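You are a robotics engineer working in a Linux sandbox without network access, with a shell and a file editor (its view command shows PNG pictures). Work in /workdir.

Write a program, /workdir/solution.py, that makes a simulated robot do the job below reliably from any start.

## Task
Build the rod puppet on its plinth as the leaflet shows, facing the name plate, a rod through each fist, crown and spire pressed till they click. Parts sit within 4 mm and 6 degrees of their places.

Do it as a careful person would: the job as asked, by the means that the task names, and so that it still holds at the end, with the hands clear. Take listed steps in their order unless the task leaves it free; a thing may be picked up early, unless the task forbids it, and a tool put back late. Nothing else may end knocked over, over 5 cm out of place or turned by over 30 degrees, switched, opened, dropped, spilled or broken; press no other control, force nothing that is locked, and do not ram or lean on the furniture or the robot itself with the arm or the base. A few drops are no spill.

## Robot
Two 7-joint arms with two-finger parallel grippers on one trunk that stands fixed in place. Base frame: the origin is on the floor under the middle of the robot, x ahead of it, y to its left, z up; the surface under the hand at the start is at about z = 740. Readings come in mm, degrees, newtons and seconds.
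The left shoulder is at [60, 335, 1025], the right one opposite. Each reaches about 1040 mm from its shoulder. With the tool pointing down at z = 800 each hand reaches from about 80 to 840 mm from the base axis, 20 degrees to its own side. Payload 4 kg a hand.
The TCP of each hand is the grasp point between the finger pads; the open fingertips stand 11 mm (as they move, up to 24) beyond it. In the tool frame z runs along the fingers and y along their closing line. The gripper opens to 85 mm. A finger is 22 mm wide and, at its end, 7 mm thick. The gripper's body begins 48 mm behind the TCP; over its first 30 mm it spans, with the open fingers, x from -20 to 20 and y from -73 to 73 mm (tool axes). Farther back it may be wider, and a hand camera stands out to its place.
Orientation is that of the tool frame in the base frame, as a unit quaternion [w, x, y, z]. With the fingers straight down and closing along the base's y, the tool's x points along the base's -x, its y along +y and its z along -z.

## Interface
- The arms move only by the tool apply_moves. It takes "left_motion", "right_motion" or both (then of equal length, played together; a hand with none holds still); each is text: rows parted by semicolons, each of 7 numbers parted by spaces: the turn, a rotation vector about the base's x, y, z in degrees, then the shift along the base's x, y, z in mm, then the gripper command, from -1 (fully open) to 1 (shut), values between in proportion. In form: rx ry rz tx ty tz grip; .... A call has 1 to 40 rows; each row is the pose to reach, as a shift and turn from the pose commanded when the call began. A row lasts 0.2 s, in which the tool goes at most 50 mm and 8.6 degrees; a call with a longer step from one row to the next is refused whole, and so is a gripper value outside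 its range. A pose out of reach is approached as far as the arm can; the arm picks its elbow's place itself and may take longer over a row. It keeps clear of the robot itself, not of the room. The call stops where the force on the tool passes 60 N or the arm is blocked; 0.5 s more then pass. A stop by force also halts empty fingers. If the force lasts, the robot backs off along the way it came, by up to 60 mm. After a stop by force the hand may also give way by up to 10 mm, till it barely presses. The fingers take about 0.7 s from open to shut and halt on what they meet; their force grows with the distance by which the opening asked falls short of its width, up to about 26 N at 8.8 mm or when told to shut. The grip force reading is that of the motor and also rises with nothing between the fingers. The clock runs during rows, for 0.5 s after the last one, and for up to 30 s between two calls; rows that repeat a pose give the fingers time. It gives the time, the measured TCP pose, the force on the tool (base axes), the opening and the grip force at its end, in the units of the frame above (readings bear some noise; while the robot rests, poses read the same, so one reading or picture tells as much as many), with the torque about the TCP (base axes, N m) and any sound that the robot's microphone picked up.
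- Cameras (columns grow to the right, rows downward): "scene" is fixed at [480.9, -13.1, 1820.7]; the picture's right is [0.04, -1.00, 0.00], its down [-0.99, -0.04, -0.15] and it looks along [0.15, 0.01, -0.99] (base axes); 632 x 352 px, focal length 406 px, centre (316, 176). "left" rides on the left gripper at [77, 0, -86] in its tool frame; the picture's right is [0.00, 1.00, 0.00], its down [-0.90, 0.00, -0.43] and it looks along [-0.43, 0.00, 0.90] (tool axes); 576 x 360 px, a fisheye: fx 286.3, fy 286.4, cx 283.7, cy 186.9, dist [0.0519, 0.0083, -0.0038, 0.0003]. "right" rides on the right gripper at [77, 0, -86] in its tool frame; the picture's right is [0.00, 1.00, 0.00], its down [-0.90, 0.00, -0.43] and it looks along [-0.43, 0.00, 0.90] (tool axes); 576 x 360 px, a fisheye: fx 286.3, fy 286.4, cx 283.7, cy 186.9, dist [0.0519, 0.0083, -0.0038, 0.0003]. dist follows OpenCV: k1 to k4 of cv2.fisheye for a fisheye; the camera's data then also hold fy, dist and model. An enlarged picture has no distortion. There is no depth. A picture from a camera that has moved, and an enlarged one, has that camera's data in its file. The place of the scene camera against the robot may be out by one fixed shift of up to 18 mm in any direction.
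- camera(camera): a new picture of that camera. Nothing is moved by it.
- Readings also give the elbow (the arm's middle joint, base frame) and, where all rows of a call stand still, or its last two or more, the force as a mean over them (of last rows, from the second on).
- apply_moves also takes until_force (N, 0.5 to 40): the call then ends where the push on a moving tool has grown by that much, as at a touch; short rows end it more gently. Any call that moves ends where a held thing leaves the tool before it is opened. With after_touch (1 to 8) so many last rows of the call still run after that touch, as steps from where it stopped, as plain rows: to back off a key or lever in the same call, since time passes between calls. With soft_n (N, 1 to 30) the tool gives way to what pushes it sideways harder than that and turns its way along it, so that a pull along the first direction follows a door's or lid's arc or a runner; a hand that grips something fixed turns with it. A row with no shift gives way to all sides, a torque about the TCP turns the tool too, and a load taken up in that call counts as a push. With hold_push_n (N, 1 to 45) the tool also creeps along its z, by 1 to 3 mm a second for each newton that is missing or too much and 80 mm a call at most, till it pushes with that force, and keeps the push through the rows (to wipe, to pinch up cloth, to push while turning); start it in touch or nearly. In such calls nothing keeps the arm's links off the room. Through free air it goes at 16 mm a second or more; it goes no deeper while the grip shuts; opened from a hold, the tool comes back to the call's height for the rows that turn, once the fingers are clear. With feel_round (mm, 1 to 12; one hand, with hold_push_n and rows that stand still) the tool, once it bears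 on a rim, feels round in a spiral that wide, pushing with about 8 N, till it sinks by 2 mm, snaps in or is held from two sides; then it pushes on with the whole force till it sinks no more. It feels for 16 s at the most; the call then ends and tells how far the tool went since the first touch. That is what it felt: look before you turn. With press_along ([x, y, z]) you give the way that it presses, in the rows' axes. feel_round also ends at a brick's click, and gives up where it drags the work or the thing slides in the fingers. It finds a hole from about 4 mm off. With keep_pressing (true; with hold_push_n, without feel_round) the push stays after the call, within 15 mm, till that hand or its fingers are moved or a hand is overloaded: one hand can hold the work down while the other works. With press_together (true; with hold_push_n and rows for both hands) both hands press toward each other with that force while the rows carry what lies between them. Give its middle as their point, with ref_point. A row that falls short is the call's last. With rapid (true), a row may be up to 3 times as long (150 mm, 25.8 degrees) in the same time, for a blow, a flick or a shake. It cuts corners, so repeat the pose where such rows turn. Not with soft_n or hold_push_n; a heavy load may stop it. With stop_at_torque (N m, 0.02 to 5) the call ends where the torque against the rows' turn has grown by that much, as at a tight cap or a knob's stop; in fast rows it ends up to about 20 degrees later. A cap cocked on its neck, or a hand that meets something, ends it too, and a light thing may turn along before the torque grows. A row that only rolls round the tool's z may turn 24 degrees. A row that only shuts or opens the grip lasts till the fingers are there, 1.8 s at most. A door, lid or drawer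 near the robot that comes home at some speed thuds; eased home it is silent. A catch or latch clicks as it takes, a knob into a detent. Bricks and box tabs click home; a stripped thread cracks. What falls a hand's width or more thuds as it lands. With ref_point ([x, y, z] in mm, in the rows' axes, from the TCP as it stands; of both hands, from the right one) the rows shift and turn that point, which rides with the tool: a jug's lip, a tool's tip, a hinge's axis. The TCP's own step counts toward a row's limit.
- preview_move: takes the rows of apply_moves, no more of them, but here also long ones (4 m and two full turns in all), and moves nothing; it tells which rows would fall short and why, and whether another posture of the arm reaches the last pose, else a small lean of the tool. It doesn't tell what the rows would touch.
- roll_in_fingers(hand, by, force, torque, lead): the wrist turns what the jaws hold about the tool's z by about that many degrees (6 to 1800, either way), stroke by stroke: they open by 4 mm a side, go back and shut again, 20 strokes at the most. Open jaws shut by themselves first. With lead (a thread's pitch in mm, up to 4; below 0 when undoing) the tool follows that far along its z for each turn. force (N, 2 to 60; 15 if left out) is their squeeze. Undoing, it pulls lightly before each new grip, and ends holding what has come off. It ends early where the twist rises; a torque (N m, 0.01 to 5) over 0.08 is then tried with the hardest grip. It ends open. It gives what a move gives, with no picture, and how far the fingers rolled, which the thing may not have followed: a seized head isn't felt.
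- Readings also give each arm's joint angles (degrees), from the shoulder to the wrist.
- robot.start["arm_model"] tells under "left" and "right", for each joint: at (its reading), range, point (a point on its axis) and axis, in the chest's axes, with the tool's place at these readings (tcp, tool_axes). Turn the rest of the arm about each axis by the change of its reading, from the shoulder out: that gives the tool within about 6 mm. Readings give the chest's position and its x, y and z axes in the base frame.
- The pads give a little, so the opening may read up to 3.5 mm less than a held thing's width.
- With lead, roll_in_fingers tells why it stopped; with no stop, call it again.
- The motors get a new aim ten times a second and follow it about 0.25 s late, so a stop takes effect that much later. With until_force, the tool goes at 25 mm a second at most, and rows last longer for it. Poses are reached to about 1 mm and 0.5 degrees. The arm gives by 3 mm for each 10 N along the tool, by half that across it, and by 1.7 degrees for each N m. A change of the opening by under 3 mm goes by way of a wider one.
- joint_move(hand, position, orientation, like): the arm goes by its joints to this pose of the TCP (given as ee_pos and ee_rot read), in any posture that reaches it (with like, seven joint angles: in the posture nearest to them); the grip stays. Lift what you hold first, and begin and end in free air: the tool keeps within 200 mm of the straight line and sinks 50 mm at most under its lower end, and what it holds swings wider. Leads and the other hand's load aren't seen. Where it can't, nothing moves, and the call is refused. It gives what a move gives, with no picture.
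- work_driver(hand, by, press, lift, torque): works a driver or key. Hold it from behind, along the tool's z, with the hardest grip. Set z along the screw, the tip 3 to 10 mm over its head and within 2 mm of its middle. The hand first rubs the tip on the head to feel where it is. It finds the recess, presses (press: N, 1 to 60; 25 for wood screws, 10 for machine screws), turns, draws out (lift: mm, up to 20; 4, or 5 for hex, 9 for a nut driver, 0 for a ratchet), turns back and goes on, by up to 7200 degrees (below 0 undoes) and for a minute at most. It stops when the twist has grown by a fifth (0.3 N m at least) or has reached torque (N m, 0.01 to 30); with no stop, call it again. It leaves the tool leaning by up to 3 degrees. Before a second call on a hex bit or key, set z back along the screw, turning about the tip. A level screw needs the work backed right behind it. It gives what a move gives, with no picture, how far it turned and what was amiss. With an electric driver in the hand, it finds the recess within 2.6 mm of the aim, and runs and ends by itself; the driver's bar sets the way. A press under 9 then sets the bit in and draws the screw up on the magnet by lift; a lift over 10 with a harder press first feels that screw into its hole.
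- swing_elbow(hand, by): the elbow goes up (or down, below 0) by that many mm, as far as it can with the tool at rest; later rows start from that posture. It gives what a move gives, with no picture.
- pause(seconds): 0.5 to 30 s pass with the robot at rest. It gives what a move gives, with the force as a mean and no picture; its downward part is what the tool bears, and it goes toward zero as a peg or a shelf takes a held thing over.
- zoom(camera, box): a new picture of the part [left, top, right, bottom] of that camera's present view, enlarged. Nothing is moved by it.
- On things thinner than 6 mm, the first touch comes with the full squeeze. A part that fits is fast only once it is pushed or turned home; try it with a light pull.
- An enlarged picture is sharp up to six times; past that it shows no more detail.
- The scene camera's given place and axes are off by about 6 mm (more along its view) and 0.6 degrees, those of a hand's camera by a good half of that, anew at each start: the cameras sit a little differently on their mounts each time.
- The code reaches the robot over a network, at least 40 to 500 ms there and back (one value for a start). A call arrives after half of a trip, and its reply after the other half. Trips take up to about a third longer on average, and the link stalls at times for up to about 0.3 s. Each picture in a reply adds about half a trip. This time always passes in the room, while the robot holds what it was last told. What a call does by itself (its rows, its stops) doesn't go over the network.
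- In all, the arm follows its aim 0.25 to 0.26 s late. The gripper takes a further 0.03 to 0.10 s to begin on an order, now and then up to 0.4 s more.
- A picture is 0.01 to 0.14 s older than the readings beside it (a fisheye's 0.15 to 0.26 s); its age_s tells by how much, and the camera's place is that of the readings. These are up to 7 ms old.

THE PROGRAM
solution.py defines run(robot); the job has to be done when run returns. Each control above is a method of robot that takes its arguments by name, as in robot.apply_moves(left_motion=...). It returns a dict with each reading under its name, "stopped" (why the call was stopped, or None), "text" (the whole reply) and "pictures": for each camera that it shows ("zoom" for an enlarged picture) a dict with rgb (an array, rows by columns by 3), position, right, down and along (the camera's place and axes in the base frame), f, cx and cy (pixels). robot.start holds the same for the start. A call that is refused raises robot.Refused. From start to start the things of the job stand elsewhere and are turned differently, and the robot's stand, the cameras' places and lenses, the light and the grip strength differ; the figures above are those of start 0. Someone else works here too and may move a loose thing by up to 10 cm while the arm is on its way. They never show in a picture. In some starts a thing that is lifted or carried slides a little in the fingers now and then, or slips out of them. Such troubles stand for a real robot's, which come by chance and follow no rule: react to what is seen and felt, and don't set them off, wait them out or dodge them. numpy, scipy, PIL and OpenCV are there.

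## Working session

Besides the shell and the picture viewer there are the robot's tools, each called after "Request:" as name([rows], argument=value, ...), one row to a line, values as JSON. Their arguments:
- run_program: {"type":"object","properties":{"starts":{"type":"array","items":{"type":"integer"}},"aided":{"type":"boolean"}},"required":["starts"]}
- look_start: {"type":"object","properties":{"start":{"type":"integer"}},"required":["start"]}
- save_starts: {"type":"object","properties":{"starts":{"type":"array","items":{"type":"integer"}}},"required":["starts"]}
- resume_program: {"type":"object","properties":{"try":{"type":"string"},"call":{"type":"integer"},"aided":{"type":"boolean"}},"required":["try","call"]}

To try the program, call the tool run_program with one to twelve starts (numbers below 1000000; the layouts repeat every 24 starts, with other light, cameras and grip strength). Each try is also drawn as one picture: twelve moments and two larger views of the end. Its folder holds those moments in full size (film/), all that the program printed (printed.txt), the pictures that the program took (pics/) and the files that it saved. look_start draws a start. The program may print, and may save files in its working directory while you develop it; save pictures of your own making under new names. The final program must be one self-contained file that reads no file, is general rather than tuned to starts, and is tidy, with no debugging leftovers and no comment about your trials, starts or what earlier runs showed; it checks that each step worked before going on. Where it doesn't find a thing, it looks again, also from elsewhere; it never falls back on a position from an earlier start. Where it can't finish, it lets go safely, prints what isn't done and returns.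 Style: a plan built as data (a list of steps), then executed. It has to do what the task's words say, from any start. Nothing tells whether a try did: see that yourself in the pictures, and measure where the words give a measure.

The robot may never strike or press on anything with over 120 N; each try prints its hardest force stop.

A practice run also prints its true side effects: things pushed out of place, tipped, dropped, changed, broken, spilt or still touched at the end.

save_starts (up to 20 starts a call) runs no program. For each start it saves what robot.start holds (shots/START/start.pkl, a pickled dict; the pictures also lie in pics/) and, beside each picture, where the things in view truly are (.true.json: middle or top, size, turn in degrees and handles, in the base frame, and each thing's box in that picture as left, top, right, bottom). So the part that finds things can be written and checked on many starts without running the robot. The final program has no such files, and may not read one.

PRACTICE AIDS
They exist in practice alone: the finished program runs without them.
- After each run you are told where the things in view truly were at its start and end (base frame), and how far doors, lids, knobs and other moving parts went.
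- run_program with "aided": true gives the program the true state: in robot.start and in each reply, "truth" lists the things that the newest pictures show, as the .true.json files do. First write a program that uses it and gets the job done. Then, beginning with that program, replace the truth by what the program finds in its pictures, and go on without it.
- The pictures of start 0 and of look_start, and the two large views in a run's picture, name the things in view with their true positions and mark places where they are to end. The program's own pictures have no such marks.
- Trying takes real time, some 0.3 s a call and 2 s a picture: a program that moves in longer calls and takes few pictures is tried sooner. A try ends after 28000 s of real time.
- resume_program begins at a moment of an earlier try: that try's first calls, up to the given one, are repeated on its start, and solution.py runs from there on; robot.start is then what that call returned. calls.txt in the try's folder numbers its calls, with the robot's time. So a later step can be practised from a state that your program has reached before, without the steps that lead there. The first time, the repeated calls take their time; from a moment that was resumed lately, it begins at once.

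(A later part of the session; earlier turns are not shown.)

```bash
cd /workdir; cat src/00_head.py src/10_geom.py src/20_shapes.py src/25_models.py
```

```text
"""Builds the rod puppet on its plinth, in the order of the leaflet.

The job is the list PLAN at the end of this file.  Every step finds its part by fitting a model of
it to pictures of the hand cameras, plans a grasp that is clear and in reach at both ends, lines the
part up under the eyes of both hands, feels it home and checks in new pictures that it sits.

Lengths are in mm, angles in degrees, forces in N.  A pose is a 4 x 4 matrix.
"""
import contextlib
import itertools
import math
from dataclasses import dataclass, field
from functools import cached_property, lru_cache

import cv2
import numpy as np
from scipy import ndimage
from scipy.sparse.csgraph import dijkstra
from scipy.spatial import ConvexHull
from scipy.spatial.transform import Rotation


# ---------------------------------------------------------------------------------------- geometry

X, Y, Z = np.eye(3)
norm = np.linalg.norm


def unit(v):
    v = np.asarray(v, float)
    return v / np.sqrt(np.einsum("...i,...i->...", v, v) + 1e-24)[..., None]


def rot(vector):
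    """Rotation matrices of rotation vectors."""
    return Rotation.from_rotvec(vector, degrees=True).as_matrix()


def rotvec(matrix):
    return Rotation.from_matrix(matrix).as_rotvec(degrees=True)


def pose(position=(0, 0, 0), rotation=np.eye(3)):
    position, rotation = np.asarray(position, float), np.asarray(rotation, float)
    T = np.zeros(np.broadcast_shapes(position.shape[:-1], rotation.shape[:-2]) + (4, 4))
    T[..., :3, :3], T[..., :3, 3], T[..., 3, 3] = rotation, position, 1
    return T


def inv(T):
    back = np.swapaxes(T[..., :3, :3], -1, -2)
    return pose(-(back @ T[..., :3, 3:])[..., 0], back)


def place(T, points):
    """Points of a frame in the outer frame; a stack of poses gives a stack of results."""
    points = np.asarray(points, float)
    shift = T[..., :3, 3] if points.ndim == 1 else T[..., None, :3, 3]
    return points @ np.swapaxes(T[..., :3, :3], -1, -2) + shift


def shifted(T, by):
    return pose(T[..., :3, 3] + by, T[..., :3, :3])


def turned(T, vector, about):
    """The pose turned by a rotation vector about a point."""
    R = rot(vector)
    return pose(about - R @ about, R) @ T


def axes_from(z, y):
    """Rotations with this z axis and a y axis as near to y as can be."""
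    z = unit(z)
    x = unit(np.cross(y, z))
    return np.stack([x, np.cross(z, x), z * np.ones_like(x)], -1)


def swing(a, b):
    """The shortest rotation vector that turns direction a into direction b."""
    across = np.cross(a, b)
    if norm(across) < 1e-9:
        across = 1e-9 * np.cross(a, [0.6, 0.48, 0.64])
    return across / norm(across) * math.degrees(math.atan2(norm(across), np.dot(a, b)))


def angle(a, b):
    return np.degrees(np.arccos(np.clip(np.sum(unit(a) * unit(b), -1), -1, 1)))


def heading(azimuth, elevation=0.0):
    a, e = np.radians(azimuth), np.radians(elevation)
    return np.stack(np.broadcast_arrays(np.cos(e) * np.cos(a), np.cos(e) * np.sin(a), np.sin(e)), -1)


def between(A, B, shares):
    """Poses on the straight way from A to B."""
    shares = np.asarray(shares, float)[:, None]
    turn = rot(shares * rotvec(B[:3, :3] @ A[:3, :3].T))
    return pose(A[:3, 3] + shares * (B[:3, 3] - A[:3, 3]), turn @ A[:3, :3])


def gap(A, B):
    """Distance and angle between two poses."""
    return norm(A[:3, 3] - B[:3, 3]), norm(rotvec(A[:3, :3] @ B[:3, :3].T))


# ------------------------------------------------------------------------------- models of the things

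TABLE_Z = 740.0
BLUE, WOOD, RED, GOLD, GREEN, WHITE, BLACK, BROWN, CANE, SEEN = (1 << i for i in range(10))

_angles = np.linspace(0, 2 * np.pi, 48, endpoint=False)
CIRCLE = np.stack([np.cos(_angles), np.sin(_angles)], 1)
SQUARE = np.array([[1, 1], [-1, 1], [-1, -1], [1, -1.0]])


def stack(section, levels, colour, at=np.eye(4)):
    """A solid of scaled copies of a section.  A level is (z, half width[, half depth[, y]]).  The colour
    is one for all, one for each band between levels, or a function of x, y and z."""
    levels = np.array([(*level, level[-1], 0)[:4] if len(level) == 2 else (*level, 0)[:4] for level in levels], float)
    levels = np.vstack([levels[0] * [1, 0, 0, 1], levels, levels[-1] * [1, 0, 0, 1]])
    rings = levels[:, None, :1] * Z + levels[:, None, 3:] * Y + (section * levels[:, None, 1:3]) @ [X, Y]
    if callable(colour):
        return place(at, rings), colour(*np.moveaxis(rings[:-1] + rings[1:], -1, 0) / 2)
    bands = np.pad(np.broadcast_to(colour, len(levels) - 3), 1, "edge")
    return place(at, rings), np.repeat(bands[:, None], len(section), 1)


def lathe(levels, colour, x=0.0, y=0.0):
    return stack(CIRCLE, levels, colour, pose([x, y, 0]))


def block(x, y, half_x, half_y, bottom, top, colour):
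    return stack(SQUARE, [(bottom, half_x, half_y), (top, half_x, half_y)], colour, pose([x, y, 0]))


def limb(a, b, radius_a, radius_b, colour):
    """A tapered rod with round ends."""
    a, b = np.array(a, float), np.array(b, float)
    arc = np.radians([80, 60, 40, 20, 0])
    levels = [(-radius_a * np.sin(t), radius_a * np.cos(t)) for t in arc]
    levels += [(norm(b - a) + radius_b * np.sin(t), radius_b * np.cos(t)) for t in arc[::-1]]
    return stack(CIRCLE[::2], levels, colour, pose(a, rot(swing(Z, unit(b - a)))))


def flat_below(solid):
    return np.maximum(solid[0], [-np.inf, -np.inf, 0]), solid[1]


def drum(bottom, top, radius, fillet):
    """Levels of a cylinder with rounded rims."""
    arc = np.radians([0, 30, 60, 90])
    return ([(bottom + fillet * (1 - np.cos(t)), radius - fillet * (1 - np.sin(t))) for t in arc]
            + [(top - fillet * (1 - np.cos(t)), radius - fillet * (1 - np.sin(t))) for t in arc[::-1]])


def tenon(half_x, half_y, length, colour=WOOD):
    return stack(SQUARE, [(-length, half_x - 1, half_y - 1), (2 - length, half_x, half_y), (1, half_x, half_y)], colour)


def hole(section, x, y, z, half_x, half_y=None, facing=1):
    """The rim of a hole in a level face that looks up (1) or down (-1)."""
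    rim = np.c_[section * [half_x, half_y or half_x] + [x, y], np.full(len(section), z)]
    return np.vstack([rim, rim[:1]]), np.tile(facing * Z, (len(rim), 1))


def paint(solid, spots):
    """A painted line on an upright solid of round section, through spots given as (degrees from its front, z)."""
    rings = solid[0][1:-1]
    spots = np.vstack([np.linspace(a, b, 4, endpoint=False) for a, b in zip(spots, spots[1:])] + [spots[-1]])
    cells = [np.interp(spots[:, 1], rings[:, 0, 2], np.arange(len(rings))), (spots[:, 0] - 90) / 7.5]
    line = np.stack([ndimage.map_coordinates(rings[..., k], cells, order=1, mode="grid-wrap") for k in range(3)], 1)
    return line, unit(line[1:] * [1, 1, 0])


class Shape:
    """A rigid thing's edges, coloured surface and distance field, in its own frame."""

    def __init__(self, solids, lines=(), cell=1.0):
        self.solids, self.lines, self.cell = solids, lines, cell
        corners = np.vstack([rings.reshape(-1, 3) for rings, _ in solids])
        self.low, self.high = corners.min(0), corners.max(0)
        self.centre = (self.low + self.high) / 2
        self.radius = norm(corners - self.centre, axis=1).max()
        self.bulk = ConvexHull(corners).area
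        self.round = all(np.ptp(norm(rings[..., :2], axis=-1), axis=1).max() < 1e-6 and rings.shape[1] > 4
                         for rings, _ in solids)
        self.landmarks = np.outer([self.low[2], self.high[2]], Z) if self.round else corners[::len(corners) // 11]

    @staticmethod
    def _faces(rings):
        after = np.roll(rings, -1, 1)
        return np.cross(after[1:] - rings[:-1], rings[1:] - after[:-1]) / 2

    @cached_property
    def edges(self):
        """Short pieces of edge: middle, run, the normals of both faces, whether it shows as a line
        inside the outline, and its colour."""
        found = []

        def add(a, b, n1, n2, colour, painted):
            colour, painted = (np.broadcast_to(v, a.shape[:-1]).ravel() for v in (colour, painted))
            a, b, n1, n2 = (v.reshape(-1, 3) for v in (a, b, n1, n2))
            bend = np.sum(n1 * n2, 1)
            keep = ((bend < 0.9999) | painted) & (norm(b - a, axis=1) > 1e-3)
            found.append(np.c_[a, b, n1, n2, (bend < 0.72) | painted, colour][keep])

        for rings, colours in self.solids:
            normals = unit(self._faces(rings))
            add(rings[1:-1], np.roll(rings, -1, 1)[1:-1], normals[:-1], normals[1:],
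                colours[:-1] | colours[1:], (colours[:-1] & colours[1:] == 0).all(1, keepdims=True))
            add(rings[:-1], rings[1:], np.roll(normals, 1, 1), normals, colours, False)
        for line, normals in self.lines:
            add(line[:-1], line[1:], normals, normals, 0, True)
        found = np.vstack(found)
        counts = np.ceil(norm(found[:, 3:6] - found[:, :3], axis=1) / self.cell).astype(int)
        share = np.concatenate([(np.arange(n) + 0.5) for n in counts])[:, None]
        found = np.repeat(found, counts, 0)
        run = (found[:, 3:6] - found[:, :3]) / np.repeat(counts, counts)[:, None]
        return (found[:, :3] + share * run, run, found[:, 6:9], found[:, 9:12],
                found[:, 12] > 0, found[:, 13].astype(int))

    @cached_property
    def _skin(self):
        """Random points, normals and colours, evenly and densely spread over every solid."""
        rng, rows = np.random.default_rng(0), []
        for rings, colours in self.solids:
            faces = self._faces(rings)
            area = norm(faces, axis=-1)
            picks = rng.choice(area.size, int(area.sum() * 9 / self.cell ** 2), p=area.ravel() / area.sum())
            i, j = np.divmod(picks, area.shape[1])
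            k = (j + 1) % area.shape[1]
            w0, w1 = (norm(rings[n, k] - rings[n, j], axis=1) for n in (i, i + 1))
            r, s = rng.random((2, len(i)))
            t = (r * (w0 + w1) / (w0 + np.sqrt(w0 ** 2 + r * (w1 ** 2 - w0 ** 2))))[:, None]
            near, far = ((1 - s[:, None]) * rings[n, j] + s[:, None] * rings[n, k] for n in (i, i + 1))
            rows.append(np.c_[(1 - t) * near + t * far, unit(faces[i, j]), colours[i, j]])
        return rng.permutation(np.vstack(rows))

    @cached_property
    def _field(self):
        origin = self.low - 12 * self.cell
        size = np.ceil((self.high - origin) / self.cell).astype(int) + 13
        points = self._skin[:, :3]
        cells = tuple(np.rint((points - origin) / self.cell).astype(int).T)
        owner = np.full(size, -1, np.int32)
        owner[cells] = np.arange(len(points))
        nearest = owner[tuple(ndimage.distance_transform_edt(owner < 0, return_distances=False, return_indices=True))]
        grid = origin + self.cell * np.moveaxis(np.indices(size), 0, -1)
        distance = norm(grid - points[nearest], axis=-1)
        distance[owner >= 0] = 0
        inside = ndimage.binary_erosion(ndimage.binary_fill_holes(owner >= 0), np.ones((3, 3, 3)))
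        return origin, np.where(inside, -distance - self.cell, distance).astype(np.float32)

    def distance(self, points):
        """Distance of points from the surface; negative inside."""
        origin, values = self._field
        cells = np.clip(np.rint((points - origin) / self.cell), 0, np.array(values.shape) - 1).astype(int)
        near = values[cells[..., 0], cells[..., 1], cells[..., 2]]
        beyond = norm(points - origin - cells * self.cell, axis=-1)
        return np.where(beyond > self.cell, np.hypot(near, beyond) + 0.3 * np.minimum(near, beyond), near)

    @cached_property
    def surface(self):
        """Points, normals and colours of the outer surface, in random order."""
        skin = self._skin[:20000]
        skin = skin[self.distance(skin[:, :3]) > -0.5]
        return skin[:, :3], skin[:, 3:6], skin[:, 6].astype(int)

    @cached_property
    def cloud(self):
        """Surface points about 4 mm apart."""
        points = self.surface[0]
        return points[np.unique(np.rint(points / (4 * self.cell)), axis=0, return_index=True)[1]]


# The puppet's frame has its origin on the plinth at the centre hole and its back towards +y.  A part's
# origin is where it rests on the part below: the foot of its bore or the root of its tenon.

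SHOULDER, ELBOW, FIST = np.array([28, 0, 53.2]), np.array([44, 0, -30.0]), np.array([0, -50, 0.0])
WING_SLOT = np.array([0, 30, 39.8])
TRAY_HEIGHT = 20.0

PLINTH = Shape([block(0, -14, 98, 66, -30, 0, BROWN), block(0, -80, 28, 0.4, -23.5, -6.5, GOLD | CANE | BLACK)],
               [hole(CIRCLE, 0, 0, 0, 5.4), hole(CIRCLE, 72, -50, 0, 3.5), hole(CIRCLE, -72, -50, 0, 3.5)], cell=2)

CENTRE_ROD = Shape([lathe([(0, 3.4), (3, 4.9), (221, 4.9), (224, 3.4)], CANE)])

HAND_ROD = Shape([lathe([(0, 1.5), (3, 3), (179, 3)], CANE),
                  lathe([(177.3, 4.2), (179.2, 6.5), (196.7, 6.5), (201, 3)], RED)])

SKIRT = Shape([lathe([(0, 33), (2, 34), (30, 29.5), (93, 20.1), (95, 19.3)], WHITE | WOOD | CANE)],
              [hole(CIRCLE, 0, 0, 95, 5.6), hole(CIRCLE, 0, 0, 0, 5.6, facing=-1)])

BELT = Shape([lathe([(0, 19.1), (2, 21.1), (12, 21.1), (14, 19.1)], RED)],
             [hole(CIRCLE, 0, 0, 14, 5.4), hole(CIRCLE, 0, 0, 0, 5.4, facing=-1)])

COLLAR = Shape([lathe([(0, 16.2), (0.7, 16.8), (8, 16.8), (11, 13)], GOLD)],
               [hole(CIRCLE, 0, 0, 11, 5.4), hole(CIRCLE, 0, 0, 0, 5.4, facing=-1)])

TORSO = Shape([stack(np.sign(CIRCLE) * abs(CIRCLE) ** 0.82,
                     [(0, 17, 13), (8, 16.7, 12.7), (16, 17.8, 12.8), (23, 22.1, 13.7), (29, 27.4, 14.5), (35, 33.9, 15.1),
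                      (42, 37.6, 15.3), (48, 37.8, 14.4), (52.5, 37.1, 13.2), (SHOULDER[2], 36.5, 12.6)],
                     lambda x, y, z: np.where((y < 0) & (z - 2 * abs(x) > 22), GREEN | WHITE | GOLD, GREEN)),
               lathe([(52, 13), (59.3, 13), (60, 12.5)], GREEN | WHITE),
               block(0, 23.5, 10, 13.5, 22, WING_SLOT[2], GREEN)],
              [hole(CIRCLE, 0, 0, 60, 5.4), hole(CIRCLE, 0, 0, 0, 5.4, facing=-1), hole(SQUARE, *WING_SLOT, 6.5, 3.2),
               hole(SQUARE, *SHOULDER, 3.4), hole(SQUARE, *SHOULDER * [-1, 1, 1], 3.4)])

_wing_half = np.array([(13.4, 0), (20.6, 4), (29.3, 11), (35.2, 19), (40.7, 29), (44.3, 39), (45.1, 49), (43.5, 52.3),
                       (41.3, 53.3), (36, 54), (33.4, 58.4), (32.7, 63), (31, 68), (29, 68.9), (24, 68), (16.5, 73),
                       (13.3, 78), (6.7, 86)])
WING = Shape([stack(np.vstack([_wing_half, [0, 92.3], _wing_half[::-1] * [-1, 1]]) - [0, 40],
                    [(-4, 0.975), (-3.7, 0.993), (-2.9, 1), (2.9, 1), (3.7, 0.993), (4, 0.975)],
                    [GOLD | RED | GREEN] + [GOLD] * 3 + [GOLD | RED | GREEN], pose([0, 0, 40], rot(X * 90))),
              tenon(6, 2.5, 14)])


def _hair(x, y, z):
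    beyond = np.degrees(np.arctan2(abs(x), -y)) - np.interp(z, [14, 16, 20, 30, 42, 48, 52], [220, 132, 107, 85, 68, 47, -40])
    return np.where(beyond > -8, BLACK, 0) | np.where((beyond < 8) | (z > 56.5), WHITE, 0)


_skull = stack(CIRCLE, [(0, 9.7), (0.5, 10), (11, 10), (14, 10.2, 12.2, -1.8), (17, 11.1, 14.4, -3), (21, 13.2, 18.4, -1.5),
                        (27, 16, 20.3, 0.8), (34, 17.8, 20.2, 2), (41, 18.2, 19.9, 1), (48, 17.8, 18.9, 0.5),
                        (53, 16.3, 17.5, 0.3), (56, 14.8, 16, 0.1)], _hair)
_features = [[(0, 50.2), (25, 48.5), (47, 48), (60, 45.5), (68, 41), (72, 33), (76, 30)],
             [(102, 27), (107, 20), (132, 16), (180, 15)],
             [(11, 36), (21, 38.3), (32, 39.4), (57, 39.6), (42, 36.3), (27, 35.2), (11, 36)],
             [(0, 22.8), (15, 23), (36, 22.4), (28, 20), (15, 18.6), (0, 18.4)]]
HEAD = Shape([_skull,
              limb([0, -17.8, 37], [0, -24.9, 27.2], 2, 2.4, WHITE),
              *(limb([x, 3.3, 33], [x, 3.3, 26.8], 3, 3, BLACK | GOLD) for x in (-16.6, 16.6)),
              lathe([(55, 4.5), (64, 4.5), (66, 3.2)], WOOD)],
             [hole(CIRCLE, 0, 0, 0, 5.3, facing=-1),
              *(paint(_skull, np.multiply(line, [side, 1])) for side in (-1, 1) for line in _features)])

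CROWN = Shape([lathe([(0, 18.5), (1.5, 21), (7, 21), (9.2, 19), (16, 19.4), (22, 18), (27, 13.5), (30, 8.5)],
                     [GOLD] + [GOLD | RED] * 5 + [GOLD]),
               lathe([(29, 3.5), (37, 3.5), (39, 2.3)], WOOD)],
              [hole(CIRCLE, 0, 0, 0, 4.8, facing=-1)])

SPIRE = Shape([lathe([(0, 9), (10, 9), (12.5, 6.4), (17, 7.4), (24, 4.3), (32, 1.1)], RED)])

UPPER_ARM = Shape([flat_below(limb([0, 0, 4.8], [17.2, 0, 4.4], 7.8, 7, GREEN)),
                   limb([17.2, 0, 4.4], [21.7, 0, -11], 7, 6.2, GREEN),
                   lathe(drum(-17, -11, 7.7, 1), GOLD, x=22.3),
                   limb([23.2, 0, -17], [28.1, 0, -37.7], 6, 6.1, WHITE),
                   limb([28.1, 0, -37.7], [38, 0, -37.7], 6.1, 5.4, WHITE),
                   lathe(drum(ELBOW[2] - 15, ELBOW[2], 8.5, 1.3), WHITE, x=ELBOW[0]),
                   tenon(3, 3, 14)],
                  [hole(SQUARE, *ELBOW, 3.4), hole(SQUARE, *ELBOW - 15 * Z, 3.4, facing=-1)])

FOREARM = Shape([lathe(drum(0, 13, 8, 2), WHITE),
                 limb([0, -2, 6.5], [0, -40, 6.5], 6.3, 4.7, WHITE),
                 stack(CIRCLE, drum(33, 38.7, 6.2, 1), GOLD, pose([0, 0, 6.5], rot(X * 90))),
                 lathe(drum(1.5, 11.5, 9, 2.3), WHITE, y=FIST[1]),
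                 *(limb([3.9 * k, -58, 7.2], [4.4 * k, 3.7 * abs(k) - 66.5, 9], 2, 1.5, WHITE) for k in (-1.2, -0.4, 0.4, 1.2)),
                 tenon(3, 3, 14)],
                [hole(CIRCLE, *FIST + 11.5 * Z, 5.2), hole(CIRCLE, *FIST + 1.5 * Z, 5.2, facing=-1)])

BODY_TRAY = Shape([block(0, 0, 115, 70, 0, TRAY_HEIGHT, WOOD),
                   lathe([(19, 13), (62, 13), (62, 5.6), (TRAY_HEIGHT, 5.6)], WOOD, 85, 42)], cell=2)

LIMB_TRAY = Shape([block(0, 0, 115, 85, 0, TRAY_HEIGHT, WOOD),
                   *(lathe([(19, 10), (59, 10), (59, 3.6), (TRAY_HEIGHT, 3.6)], WOOD, x, 62) for x in (-85, -20)),
                   *(stack(SQUARE, [(19, 7), (top, 7), (top, 3.5), (top - 15, 3.5)], WOOD, pose([x, y, 0]))
                     for x, y, top in ((-85, 0, 37.5), (-25, 0, 37.5), (38, 45, 72), (38, -35, 72)))], cell=1.5)

LEAFLET = Shape([stack(np.array([(0, 0), (210, 0), (150, 263), (0, 6.0)]), [(-210, 1), (210, 1)], WHITE,
                       pose(rotation=np.stack([Y, Z, X], 1)))], cell=5)

# The places for the parts on their trays.
HOMES = {CENTRE_ROD: (BODY_TRAY, [(85, 42, 20)]), TORSO: (BODY_TRAY, [(-61, -37, 20)]),
         WING: (BODY_TRAY, [(-65, 42, 20)]), HEAD: (BODY_TRAY, [(44, -38, 20)]),
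         HAND_ROD: (LIMB_TRAY, [(-85, 62, 20), (-20, 62, 20)]),
         FOREARM: (LIMB_TRAY, [(-85, 0, 37.5), (-25, 0, 37.5)]),
         UPPER_ARM: (LIMB_TRAY, [(38, 45, 72), (38, -35, 72)])}
```

```bash
cd /workdir; cat src/30_kin.py src/40_vision.py
```

```text
# -------------------------------------------------------------------------------------- kinematics

UPPER_LINK, LOWER_LINK, WRIST_TO_TCP = 420.8, 314.4, 309.6
SWIVELS = np.arange(-60, 101, 10.0)


def _spin(axis, degrees):
    """Rotations about the y (1) or z (2) axis."""
    c, s = np.cos(np.radians(degrees)), np.sin(np.radians(degrees))
    i, j = (axis + 1) % 3, (axis + 2) % 3
    R = np.zeros(np.shape(degrees) + (3, 3))
    R[..., axis, axis], R[..., i, i], R[..., j, j], R[..., j, i], R[..., i, j] = 1, c, c, s, -s
    return R


def _zyz(R):
    return np.degrees(np.stack([np.arctan2(R[..., 1, 2], R[..., 0, 2]),
                                np.arccos(np.clip(R[..., 2, 2], -1, 1)),
                                np.arctan2(R[..., 2, 1], -R[..., 2, 0])], -1))


def wrap(degrees):
    return (degrees + 180) % 360 - 180


class Chain:
    """An arm as ball shoulder, hinged elbow and ball wrist: near enough to plan postures with."""

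    def __init__(self, model, chest):
        points, axes = np.array(model["point"]), np.array(model["axis"])
        self.shoulder = np.array([*points[0, :2], 0.0]) + chest
        self.outward = np.sign(points[0, 1])
        self.limits = np.array(model["range"])
        along = {0: Z, 2: points[3] - points[1], 4: points[5] - points[3], 6: points[6] - points[5]}
        self.signs = np.array([np.sign(axes[i] @ along[i]) if i in along else 1 for i in range(7)])
        self.flange = np.eye(3)
        bare = self.forward(np.array(model["at"]))[0][:3, :3]
        self.flange = rot(Z * round(rotvec(bare.T @ np.array(model["tool_axes"]).T)[2] / 90) * 90)

    def forward(self, q):
        """Tool pose, elbow and wrist at these joint angles."""
        a = q * self.signs
        R = _spin(2, a[..., 0]) @ _spin(1, a[..., 1]) @ _spin(2, a[..., 2])
        elbow = self.shoulder + UPPER_LINK * R[..., 2]
        R = R @ _spin(1, a[..., 3])
        wrist = elbow + LOWER_LINK * R[..., 2]
        R = R @ _spin(2, a[..., 4]) @ _spin(1, a[..., 5]) @ _spin(2, a[..., 6]) @ self.flange
        return pose(wrist + WRIST_TO_TCP * R[..., 2], R), elbow, wrist

    def postures(self, T):
        """Joint angles [..., posture, 7] for every elbow swivel and either bend of the wrist."""
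        T = T[..., None, :, :]
        span = T[..., :3, 3] - WRIST_TO_TCP * T[..., :3, 2] - self.shoulder
        d = np.clip(norm(span, axis=-1, keepdims=True), 150, UPPER_LINK + LOWER_LINK - 0.01)
        along = unit(span)
        up = unit(Z - along * along[..., 2:])
        side = np.cross(up, along) * self.outward
        foot = (UPPER_LINK ** 2 - LOWER_LINK ** 2 + d ** 2) / (2 * d)
        swivel = np.radians(SWIVELS)[:, None]
        elbow = foot * along + np.sqrt(UPPER_LINK ** 2 - foot ** 2) * (np.cos(swivel) * up + np.sin(swivel) * side)
        fore = d * along - elbow
        hinge = np.cross(elbow, fore)
        wrist = _zyz(np.swapaxes(axes_from(fore, hinge), -1, -2) @ T[..., :3, :3] @ self.flange.T)
        q = np.concatenate([_zyz(axes_from(elbow, hinge)), angle(elbow, fore)[..., None], wrist], -1)
        flipped = q * [1, 1, 1, 1, 1, -1, 1] + [0, 0, 0, 0, 180, 0, 180]
        return wrap(np.concatenate([q, flipped], -2) * self.signs)

    def strain(self, q):
        """0 for an easy posture, growing towards joint limits and singular postures; inf past them."""
        room = np.minimum(q - self.limits[:, 0], self.limits[:, 1] - q)
        cost = np.sum(np.clip(1 - room / [25, 20, 25, 30, 30, 20, 30], 0, None) ** 2, -1) * 3
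        cost += 4 * np.clip(1 - abs(q[..., 5]) / 40, 0, None) ** 2 + 3 * np.clip(1 - q[..., 1] / 25, 0, None) ** 2
        cost += 2 * (q[..., 4] / 150) ** 4 + 8 * np.clip(1 - q[..., 3] / 45, 0, None) ** 2
        return np.where(room.min(-1) < 5, np.inf, cost)


# ------------------------------------------------------------------------------------------ vision

@dataclass(eq=False)
class Body:
    """A thing in the room; its pose is None while it isn't known."""
    name: str
    shape: Shape
    pose: np.ndarray = None

    @property
    def centre(self):
        return place(self.pose, self.shape.centre)

    def distance(self, points):
        return self.shape.distance((points - self.pose[:3, 3]) @ self.pose[:3, :3])


def camera_pose(picture):
    R = np.stack([picture["right"], picture["down"], picture["along"]], 1)
    return pose(picture["position"], Rotation.from_matrix(R).as_matrix())


def to_pixels(lens, eye, points):
    """Pixel indices of points in a camera with this lens at this pose."""
    T = inv(eye).astype(points.dtype)
    x, y, z = T[:3, :3] @ points.reshape(-1, 3).T + T[:3, 3:]
    if lens.get("model") == "fisheye":
        r = np.sqrt(x * x + y * y + 1e-12)
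        t = np.arctan2(r, z)
        k1, k2, k3, k4 = map(float, lens["dist"])
        s = np.minimum(t, 1.5) ** 2
        scale = t * (1 + s * (k1 + s * (k2 + s * (k3 + s * k4)))) / r
    else:
        scale = 1 / np.maximum(z, 1e-3)
    return np.stack([lens["cx"] - 0.5 + lens["f"] * x * scale,
                     lens["cy"] - 0.5 + lens.get("fy", lens["f"]) * y * scale], -1).reshape(*points.shape[:-1], 2)


# Each colour as a line from its lit to its shaded look: log red/green, log green/blue and log
# brightness, all against those of the table top.
PALETTE = [(BLUE, (0, 0, 0.2), (0.03, 0.03, -0.7)), (WOOD, (0.26, 0.37, 0.55), (0.33, 0.5, -0.4)),
           (RED, (0.55, 0.11, 0.35), (1.0, 0.16, -0.2)), (RED, (0.9, 0.12, -0.9), (1.35, 0.25, -0.3)),
           (GOLD, (0.31, 0.62, 0.45), (0.42, 1.3, 0)), (GOLD, (0.38, 0.8, -0.4), (0.5, 1.3, -0.5)),
           (GREEN, (-0.08, 0.22, -0.1), (-0.28, 0.4, -0.6)), (GREEN, (-0.18, 0.35, -0.8), (0.12, 0.56, -0.9)),
           (WHITE, (0.16, 0.17, 0.75), (0.27, 0.35, -0.15)), (BLACK, (0.17, 0.12, -0.45), (0.22, 0.2, -1.4)),
           (BROWN, (0.48, 0.3, 0), (0.64, 0.6, -0.4)), (BROWN, (0.55, 0.35, -0.7), (0.7, 0.55, -1.1)),
           (CANE, (0.28, 0.48, 0.4), (0.37, 0.7, -0.5))]


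def tone(rgb):
    r, g, b = np.moveaxis(np.log(np.asarray(rgb, np.float32) + 8), -1, 0)
    return np.stack([r - g, g - b, (r + g + b) / 3], -1)


def colour_table(table_tone):
    """For every rgb // 4, the colours that it may be under the light that gives the table this tone."""
    scale = np.array([0.05, 0.07, 0.3], np.float32)
    tones = tone(np.indices((64,) * 3).reshape(3, -1).T * 4 + 1.5) / scale
    misses = []
    for _, lit, shaded in PALETTE:
        logs = (table_tone + np.linspace(lit, shaded, 30)) @ [[2 / 3, -1 / 3, -1 / 3], [1 / 3, 1 / 3, -2 / 3], [1, 1, 1]]
        looks = tone(np.minimum(np.exp(logs) - 8, 254)) / scale
        misses.append(np.sqrt(abs(np.sum(tones ** 2, 1) + np.min(np.sum(looks ** 2, 1)[:, None] - 2 * looks @ tones.T, 0))))
    likely = np.array(misses) < np.minimum(np.min(misses, 0) + 0.7, 5)
    bits = np.array([colour for colour, _, _ in PALETTE], np.uint16)[:, None]
    return (np.bitwise_or.reduce(likely * bits) | np.uint16(SEEN)).reshape(64, 64, 64)


class View:
    """A picture with its camera and the spheres of the robot that stood in its way."""

    def __init__(self, picture, camera, screens):
        self.lens, self.rgb, self.camera = picture, picture["rgb"], camera
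        self.size = np.array(self.rgb.shape[1::-1])
        self.given = camera_pose(picture)
        self.pose = self.given @ camera.correction
        corner = angle(self.ray([-0.5, -0.5]), self.ray(self.size / 2)) + 8
        rays = screens[:, :3] - self.eye
        spans = np.degrees(np.arcsin(np.minimum(screens[:, 3] / norm(rays, axis=1), 1)))
        self.screens = screens[angle(rays, self.ray(self.size / 2)) < corner + spans]

    @property
    def eye(self):
        return self.pose[:3, 3]

    def ray(self, pixel):
        """The rough direction in which a pixel looks."""
        offset = (np.asarray(pixel) - [self.lens["cx"], self.lens["cy"]]) / self.lens["f"]
        depth = norm(offset) / np.tan(norm(offset) + 1e-9) if self.lens.get("model") == "fisheye" else 1
        return self.pose[:3, :3] @ unit([*offset, depth + 1e-9])

    def project(self, points):
        return to_pixels(self.lens, self.pose, points)

    def holds(self, pixels, border=0):
        inside = (pixels >= border) & (pixels <= self.size - 1 - border)
        return inside[..., 0] & inside[..., 1]

    def table_tones(self):
        spots = np.stack(np.meshgrid(np.arange(520, 880, 12), np.arange(-520, 450, 12), TABLE_Z), -1).reshape(-1, 3)
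        pixels = np.rint(self.project(spots)).astype(int)
        columns, rows = pixels[self.holds(pixels)].T
        return tone(self.rgb[rows, columns])

    @cached_property
    def colours(self):
        """The colours that each pixel may be; 0 where the robot covers it."""
        r, g, b = np.moveaxis(cv2.GaussianBlur(self.rgb, (0, 0), 0.7) // 4, -1, 0)
        colours = self.camera.colour_table[r, g, b]
        for x, y, z, radius in self.screens:
            ray = np.array([x, y, z]) - self.eye
            if angle(ray, self.pose[:3, 2]) + math.degrees(radius / norm(ray)) < 80:
                rim = self.project(np.array([x, y, z]) + 1.1 * radius * CIRCLE[::4] @ axes_from(ray, [0.6, 0.48, 0.64]).T[:2])
                cv2.fillConvexPoly(colours, np.rint(rim).astype(np.int32), 0)
        return colours

    def colours_without(self, bodies):
        """The pixels' colours, but 0 where one of these bodies accounts for them.  Wood only loses
        its colour, as other things may lie on it; the printed leaflet may show any colour."""
        covered = np.zeros(self.colours.shape, np.uint16)
        for body in bodies:
            for rings, colours in body.shape.solids:
                corners = place(body.pose, rings.reshape(-1, 3))
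                own = SEEN if body.shape is LEAFLET else int(np.bitwise_or.reduce(colours, None))
                if body.shape is LEAFLET:
                    corners = place(body.pose, LEAFLET.cloud)
                corners = corners[angle(corners - self.eye, self.pose[:3, 2]) < 70]
                if len(corners) > 2:
                    hull = cv2.convexHull(np.rint(self.project(corners)).astype(np.int32))
                    x, y, width, height = cv2.boundingRect(hull)
                    patch = covered[max(y - 3, 0):max(y + height + 3, 0), max(x - 3, 0):max(x + width + 3, 0)]
                    if patch.size:
                        solid, hull = np.zeros_like(patch), hull - [max(x - 3, 0), max(y - 3, 0)]
                        patch |= cv2.polylines(cv2.fillConvexPoly(solid, hull, own), [hull], True, own, 4)
        wooden = covered & (WOOD | BROWN)
        return (self.colours & ~wooden) * (self.colours & (covered ^ wooden) == 0)


def sample(image, pixels):
    """The image's values at the nearest pixels; 0 outside."""
    flat = np.clip(pixels, -9, 2000).astype(np.float32).reshape(-1, pixels.shape[-2], 2)
    return np.concatenate([cv2.remap(image, flat[i:i + 30000], None, cv2.INTER_NEAREST)
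                           for i in range(0, len(flat), 30000)]).reshape(pixels.shape[:-1])


def hidden(points, eye, bodies, screens, graze=0.1):
    """Which of the points a body or a sphere (x, y, z, radius) hides from the eye."""
    rays, length = unit(eye - points), norm(eye - points, axis=1)
    covered = np.zeros(len(points), bool)
    if len(screens):
        centres = screens[:, :3] - eye
        along = -rays @ centres.T
        covered = np.any((np.sum(centres ** 2, 1) - along ** 2 < screens[:, 3] ** 2)
                         & (along > 0) & (along < length[:, None] + 0.5 * screens[:, 3]), 1)
    for body in bodies:
        centre, reach = body.centre - eye, body.shape.radius + graze
        along = length + rays @ centre
        live = np.flatnonzero(~covered & (along > -reach) & (centre @ centre - (rays @ centre) ** 2 < reach ** 2))
        gone = np.maximum(along[live] - reach, 0)
        while len(live):
            free = body.distance(points[live] + gone[:, None] * rays[live])
            hit = free < graze
            covered[live[hit]] = True
            gone = gone + np.maximum(free, 0.7 * body.shape.cell)
            on = ~hit & (gone < np.minimum(along[live] + reach, length[live]))
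            live, gone = live[on], gone[on]
    return covered


def outline(body, view, bodies, count=350):
    """Points on the edges of a body that show in a view, their outward normals across the line of
    sight, their colours, and the length of edge that each stands for."""
    middle, run, n1, n2, line, colour = body.shape.edges
    sight = unit(place(inv(body.pose), view.eye) - middle)
    a, b = np.einsum("ij,ij->i", n1, sight), np.einsum("ij,ij->i", n2, sight)
    rim = a * b < 0
    pick = np.flatnonzero(rim | line & (np.minimum(a, b) > 0.02))
    pick = pick[view.holds(view.project(place(body.pose, middle[pick])), 4)]
    if len(pick) < 5:
        return (), (), (), 0
    length = np.cumsum(norm(np.cross(run[pick], sight[pick]), axis=1))
    pick = pick[np.unique(np.searchsorted(length, (np.arange(count) + 0.5) * length[-1] / count))]
    outward = unit(n1[pick] + n2[pick])
    across = unit(np.cross(run[pick], sight[pick]))
    across *= np.where(np.sum(across * outward, 1) < 0, -1, 1)[:, None]
    off = np.where(rim[pick, None], across, outward + 0.5 * sight[pick]) * 1.5 * body.shape.cell
    seen = pick[keep := ~hidden(place(body.pose, middle[pick] + off), view.eye, bodies, view.screens)]
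    return (place(body.pose, middle[seen]), across[keep] @ body.pose[:3, :3].T,
            np.where(rim[seen], colour[seen], 0), length[-1] / len(pick))


GAMMA = 1.8
LIGHT = (np.arange(256, dtype=np.float32) / 255) ** GAMMA


def smooth(rows, width):
    return cv2.GaussianBlur(rows, (2 * math.ceil(2.5 * width) + 1, 1), width, borderType=cv2.BORDER_REPLICATE)


class Probe:
    """The edge strengths of a picture along short lines across a body's outline."""
    SAMPLES = 81

    def __init__(self, body, view, bodies, reach):
        self.points, self.normals, colours, self.piece = outline(body, view, bodies)
        if not len(self.points):
            return
        self.pixels, self.rim = view.project(self.points), colours > 0
        self.across = view.project(self.points + self.normals) - self.pixels
        run = unit(view.project(self.points + np.cross(self.normals, unit(view.eye - self.points))) - self.pixels)
        pixel = 1 / np.median(norm(self.across, axis=1))
        self.blur = max(0.15, 0.8 * pixel)
        self.offsets = np.linspace(-1, 1, self.SAMPLES) * (max(reach, 4 * self.blur) + 3 * self.blur)
        self.step = self.offsets[1] - self.offsets[0]
        lines = self.pixels[:, None] + self.offsets[:, None] * self.across[:, None]
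        light = sum(LIGHT[cv2.remap(view.rgb, (lines + k * run[:, None]).astype(np.float32), None, cv2.INTER_LINEAR,
                                    borderMode=cv2.BORDER_REPLICATE)] for k in (-2.2, -0.7, 0.7, 2.2)) / 4
        width = max(1.2 * pixel / self.step, 0.8)
        slope = np.gradient(smooth(light, width), axis=1) * 2.5 * math.hypot(width, 0.9 * pixel / self.step)
        r, g, b = np.moveaxis(slope / (GAMMA * (smooth(light, 4 * width) + 0.05)), -1, 0)
        self.slope = np.sqrt(((r + g + b) / 3) ** 2 + 0.45 * ((r - g) ** 2 + (g - b) ** 2 + (b - r) ** 2))
        self.strength = self.slope / (self.slope + 0.12)
        own = (sample(view.colours, lines) & colours[:, None] > 0).astype(np.float32)
        span = max(1, round(1.5 * self.blur / self.step))
        own = np.pad(ndimage.uniform_filter1d(own, 2 * span + 1, axis=1), ((0, 0), (2 * span, 2 * span)), "edge")
        within, without = own[:, :self.SAMPLES], own[:, -self.SAMPLES:]
        self.fitting = np.where(colours[:, None] > 0, 0.25 + 0.75 * within * (1 - 0.5 * without), 0.7)

    def levers(self, about):
        """How far each point moves along its normal for a shift (mm) and a turn (degrees)."""
        return np.c_[self.normals, np.radians(np.cross(self.points - about, self.normals))]

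    def peaks(self, width):
        """For each line the offset and strength of the likeliest edge."""
        s = self.slope
        is_peak = (s[:, 1:-1] >= s[:, :-2]) & (s[:, 1:-1] > s[:, 2:])
        merit = is_peak * (self.strength * self.fitting)[:, 1:-1] / (1 + (self.offsets[1:-1] / width) ** 2)
        rows, k = np.arange(len(s)), merit.argmax(1) + 1
        a, b, c = s[rows, k - 1], s[rows, k], s[rows, k + 1]
        offset = self.offsets[k] + self.step * np.clip((a - c) / (2 * np.minimum(a - 2 * b + c, -1e-9)), -1, 1)
        trust = np.clip((b - 0.025) / 0.1, 0, 1) * np.minimum(1.6 * self.fitting[rows, k], 1)
        return offset, trust * is_peak[rows, k - 1]


@dataclass
class Fit:
    """How well a fitted body matches the pictures: the share of its outline that lies on edges, the
    length of outline in sight, and the information on its shift and turn about its centre.  'errors'
    are its rows of a square root of the covariance of all that was fitted together."""
    match: float
    length: float
    information: np.ndarray
    errors: np.ndarray
    centre: np.ndarray

    def errors_at(self, point):
        return self.errors[:3] + lever(point - self.centre) @ self.errors[3:]


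def lever(arm):
    """The matrix that tells how a small turn moves the end of an arm."""
    return np.radians(np.cross(np.eye(3), arm)).T


def nudged(T, change, about):
    return shifted(turned(T, change[3:], about), change[:3])


def spread(shift, turn, axes=np.eye(3), arm=np.zeros(3)):
    """A square root of the covariance of a shift and a turn whose deviations lie along these axes,
    for a centre that lies at the end of an arm from the pivot."""
    return np.block([[axes * shift, lever(arm) @ axes * turn], [np.zeros((3, 3)), axes * turn]])


def coarse_fit(bodies, views, everything, root, rng):
    """The shift and turn within a spread by which the bodies' outlines gather the most edge, and how much."""
    shape = bodies[0].shape
    reach = float(np.clip(2.5 * (norm(root[:3], 2) + 0.012 * shape.radius * norm(root[3:], 2)), 2, 6 + 6 * shape.cell))
    probes = [p for body in bodies for view in views if len((p := Probe(body, view, everything, reach)).points)]
    if not probes:
        return np.zeros(6), 0.0
    levers = np.vstack([p.levers(bodies[0].centre) / p.step for p in probes]) @ root
    strength = np.vstack([p.strength * p.fitting for p in probes])
    strength -= strength.mean(1, keepdims=True)
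    strength[:, [0, -1]] = 0
    rows = np.arange(len(levers))[::max(1, len(levers) // 300)]
    tries = rng.normal(size=(1500, 6)) * rng.uniform(0.1, 1.2, (1500, 1))
    for blur, jitter in ((4, 0.35), (3, 0.2), (2, 0.1), (1, 0.05), (0.7, 0)):
        columns = np.clip(tries @ levers[rows].T + Probe.SAMPLES / 2, 0, Probe.SAMPLES - 1).astype(int)
        soft = smooth(ndimage.maximum_filter1d(strength[rows], int(blur + 1), axis=1), blur)
        score = soft[np.arange(len(rows)), columns].mean(1) - 0.002 * np.sum(tries ** 2, 1)
        best = tries[np.argsort(-score)[:25]]
        tries = np.vstack([best, np.repeat(best, 30, 0) + jitter * rng.normal(size=(750, 6))])
    return root @ best[0], score.max()


def fit(spreads, views, others=(), play=0.5):
    """Fits the poses of bodies, each within its spread, to the edges in the views.  Every camera may
    be out of place by about the play, so that bodies seen together are placed truly against each other,
    and every outline may be swollen by about the blur."""
    bodies = list(spreads)
    everything = bodies + [b for b in others if b not in spreads]
    rng = np.random.default_rng(0)
    movers = bodies + list(views)
    pivots = [b.shape.centre for b in bodies] + [np.zeros(3)] * len(views)
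    roots = [*spreads.values()] + [spread(play, 0.14 * play)] * len(views)
    starts, blocks = [m.pose for m in movers], np.arange(6 * len(movers)).reshape(-1, 6)
    for share in (1, 0.35):
        for body in bodies:
            body.pose = nudged(body.pose, coarse_fit([body], views, everything, spreads[body] * share, rng)[0], body.centre)
        for view in views if play > 1 else ():
            root = spread([play, play, 0], 0, axes_from(bodies[0].centre - view.eye, view.pose[:3, 1]))
            view.pose = shifted(view.pose, -coarse_fit(bodies, [view], everything, root * share, rng)[0][:3])
    for width in (1.0, 0.6, 0.4, 0.3):
        H, g, tally = np.zeros((blocks.size,) * 2), np.zeros(blocks.size), np.zeros((len(bodies), 2))
        for mover, pivot, root, start, own in zip(movers, pivots, roots, starts, blocks):
            drift = np.r_[place(mover.pose, pivot) - place(start, pivot), rotvec(mover.pose[:3, :3] @ start[:3, :3].T)]
            H[np.ix_(own, own)] = np.linalg.inv(root @ root.T)
            g[own] = -H[np.ix_(own, own)] @ drift
        for (i, body), (k, view) in itertools.product(enumerate(bodies), enumerate(views, len(bodies))):
            probe = Probe(body, view, everything, 3 * width)
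            if len(probe.points):
                tolerance = max(width, 1.5 * probe.blur)
                offset, trust = probe.peaks(tolerance)
                J = np.zeros((len(offset), len(g)))
                J[:, blocks[i]], J[:, blocks[k]] = probe.levers(body.centre), -probe.levers(view.eye)
                weight = trust / (1 + (offset / tolerance) ** 2) ** 2 * probe.piece / 6 / probe.blur ** 2
                swell, firmness = weight * probe.rim, weight @ probe.rim + probe.blur ** -2
                H += J.T @ (J * weight[:, None]) - np.outer(swell @ J, swell @ J) / firmness
                g += J.T @ (offset * weight) - (swell @ J) * (swell @ offset) / firmness
                tally[i] += probe.piece * np.array([np.sum(trust * (abs(offset) < 0.3 + 1.5 * probe.blur)), len(trust)])
        for mover, pivot, change in zip(movers, pivots, np.linalg.solve(H, g).reshape(-1, 6)):
            mover.pose = nudged(mover.pose, change, place(mover.pose, pivot))
    for view, start in zip(views, starts[len(bodies):]):
        view.fitted, view.pose = view.pose, start
    errors = np.linalg.cholesky(np.linalg.inv(H))
    return {body: Fit(on_edges / max(length, 1e-9), length, H[np.ix_(own, own)], errors[own], body.centre)
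            for body, (on_edges, length), own in zip(bodies, tally, blocks)}


def calibrate(body, sightings):
    """Sets the cameras' corrections and the pose of a level body so that they agree best with
    sightings, each a view and the pose and fit that the body had in that view alone."""
    cameras = list(dict.fromkeys(view.camera for view, _, _ in sightings))
    sigmas = np.r_[100, 100, 1.5, 0.1, 0.1, 30, np.tile(np.repeat([4, 0.5], 3), len(cameras))]
    prior = np.r_[0, 0, TABLE_Z - body.shape.low[2] - body.pose[2, 3], swing(body.pose[:3, 2], Z), np.concatenate(
        [np.r_[-c.correction[:3, 3], -rotvec(c.correction[:3, :3])] for c in cameras])]
    rows = []
    for view, seen, found in sightings:
        J, R, sight = np.zeros((6, len(sigmas))), view.pose[:3, :3], body.centre - view.eye
        k = 6 + 6 * cameras.index(view.camera)
        J[:, :6], J[:, k:k + 6] = np.eye(6), -spread(1, 1, R, sight)
        miss = np.r_[place(seen, body.shape.centre) - body.centre, rotvec(seen[:3, :3] @ body.pose[:3, :3].T)]
        bias = spread(norm(sight) * np.array([5e-4, 5e-4, 3e-3]), [0.4, 0.4, 0.06], axes_from(sight, R[:, 1]))
        rows.append((J, miss, np.linalg.inv(np.linalg.inv(found.information) + bias @ bias.T)))
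    change, trust = None, np.ones(len(rows))
    for _ in range(6):
        H = np.diag(sigmas ** -2.0) + sum(t * J.T @ W @ J for t, (J, _, W) in zip(trust, rows))
        change = np.linalg.solve(H, prior / sigmas ** 2 + sum(t * J.T @ W @ miss for t, (J, miss, W) in zip(trust, rows)))
        trust = np.array([1 / (1 + (J @ change - miss) @ W @ (J @ change - miss) / 12) for J, miss, W in rows])
    body.pose = nudged(body.pose, change[:6], body.centre)
    for camera, own in zip(cameras, change[6:].reshape(-1, 6)):
        camera.correction = camera.correction @ pose(own[:3], rot(own[3:]))
```

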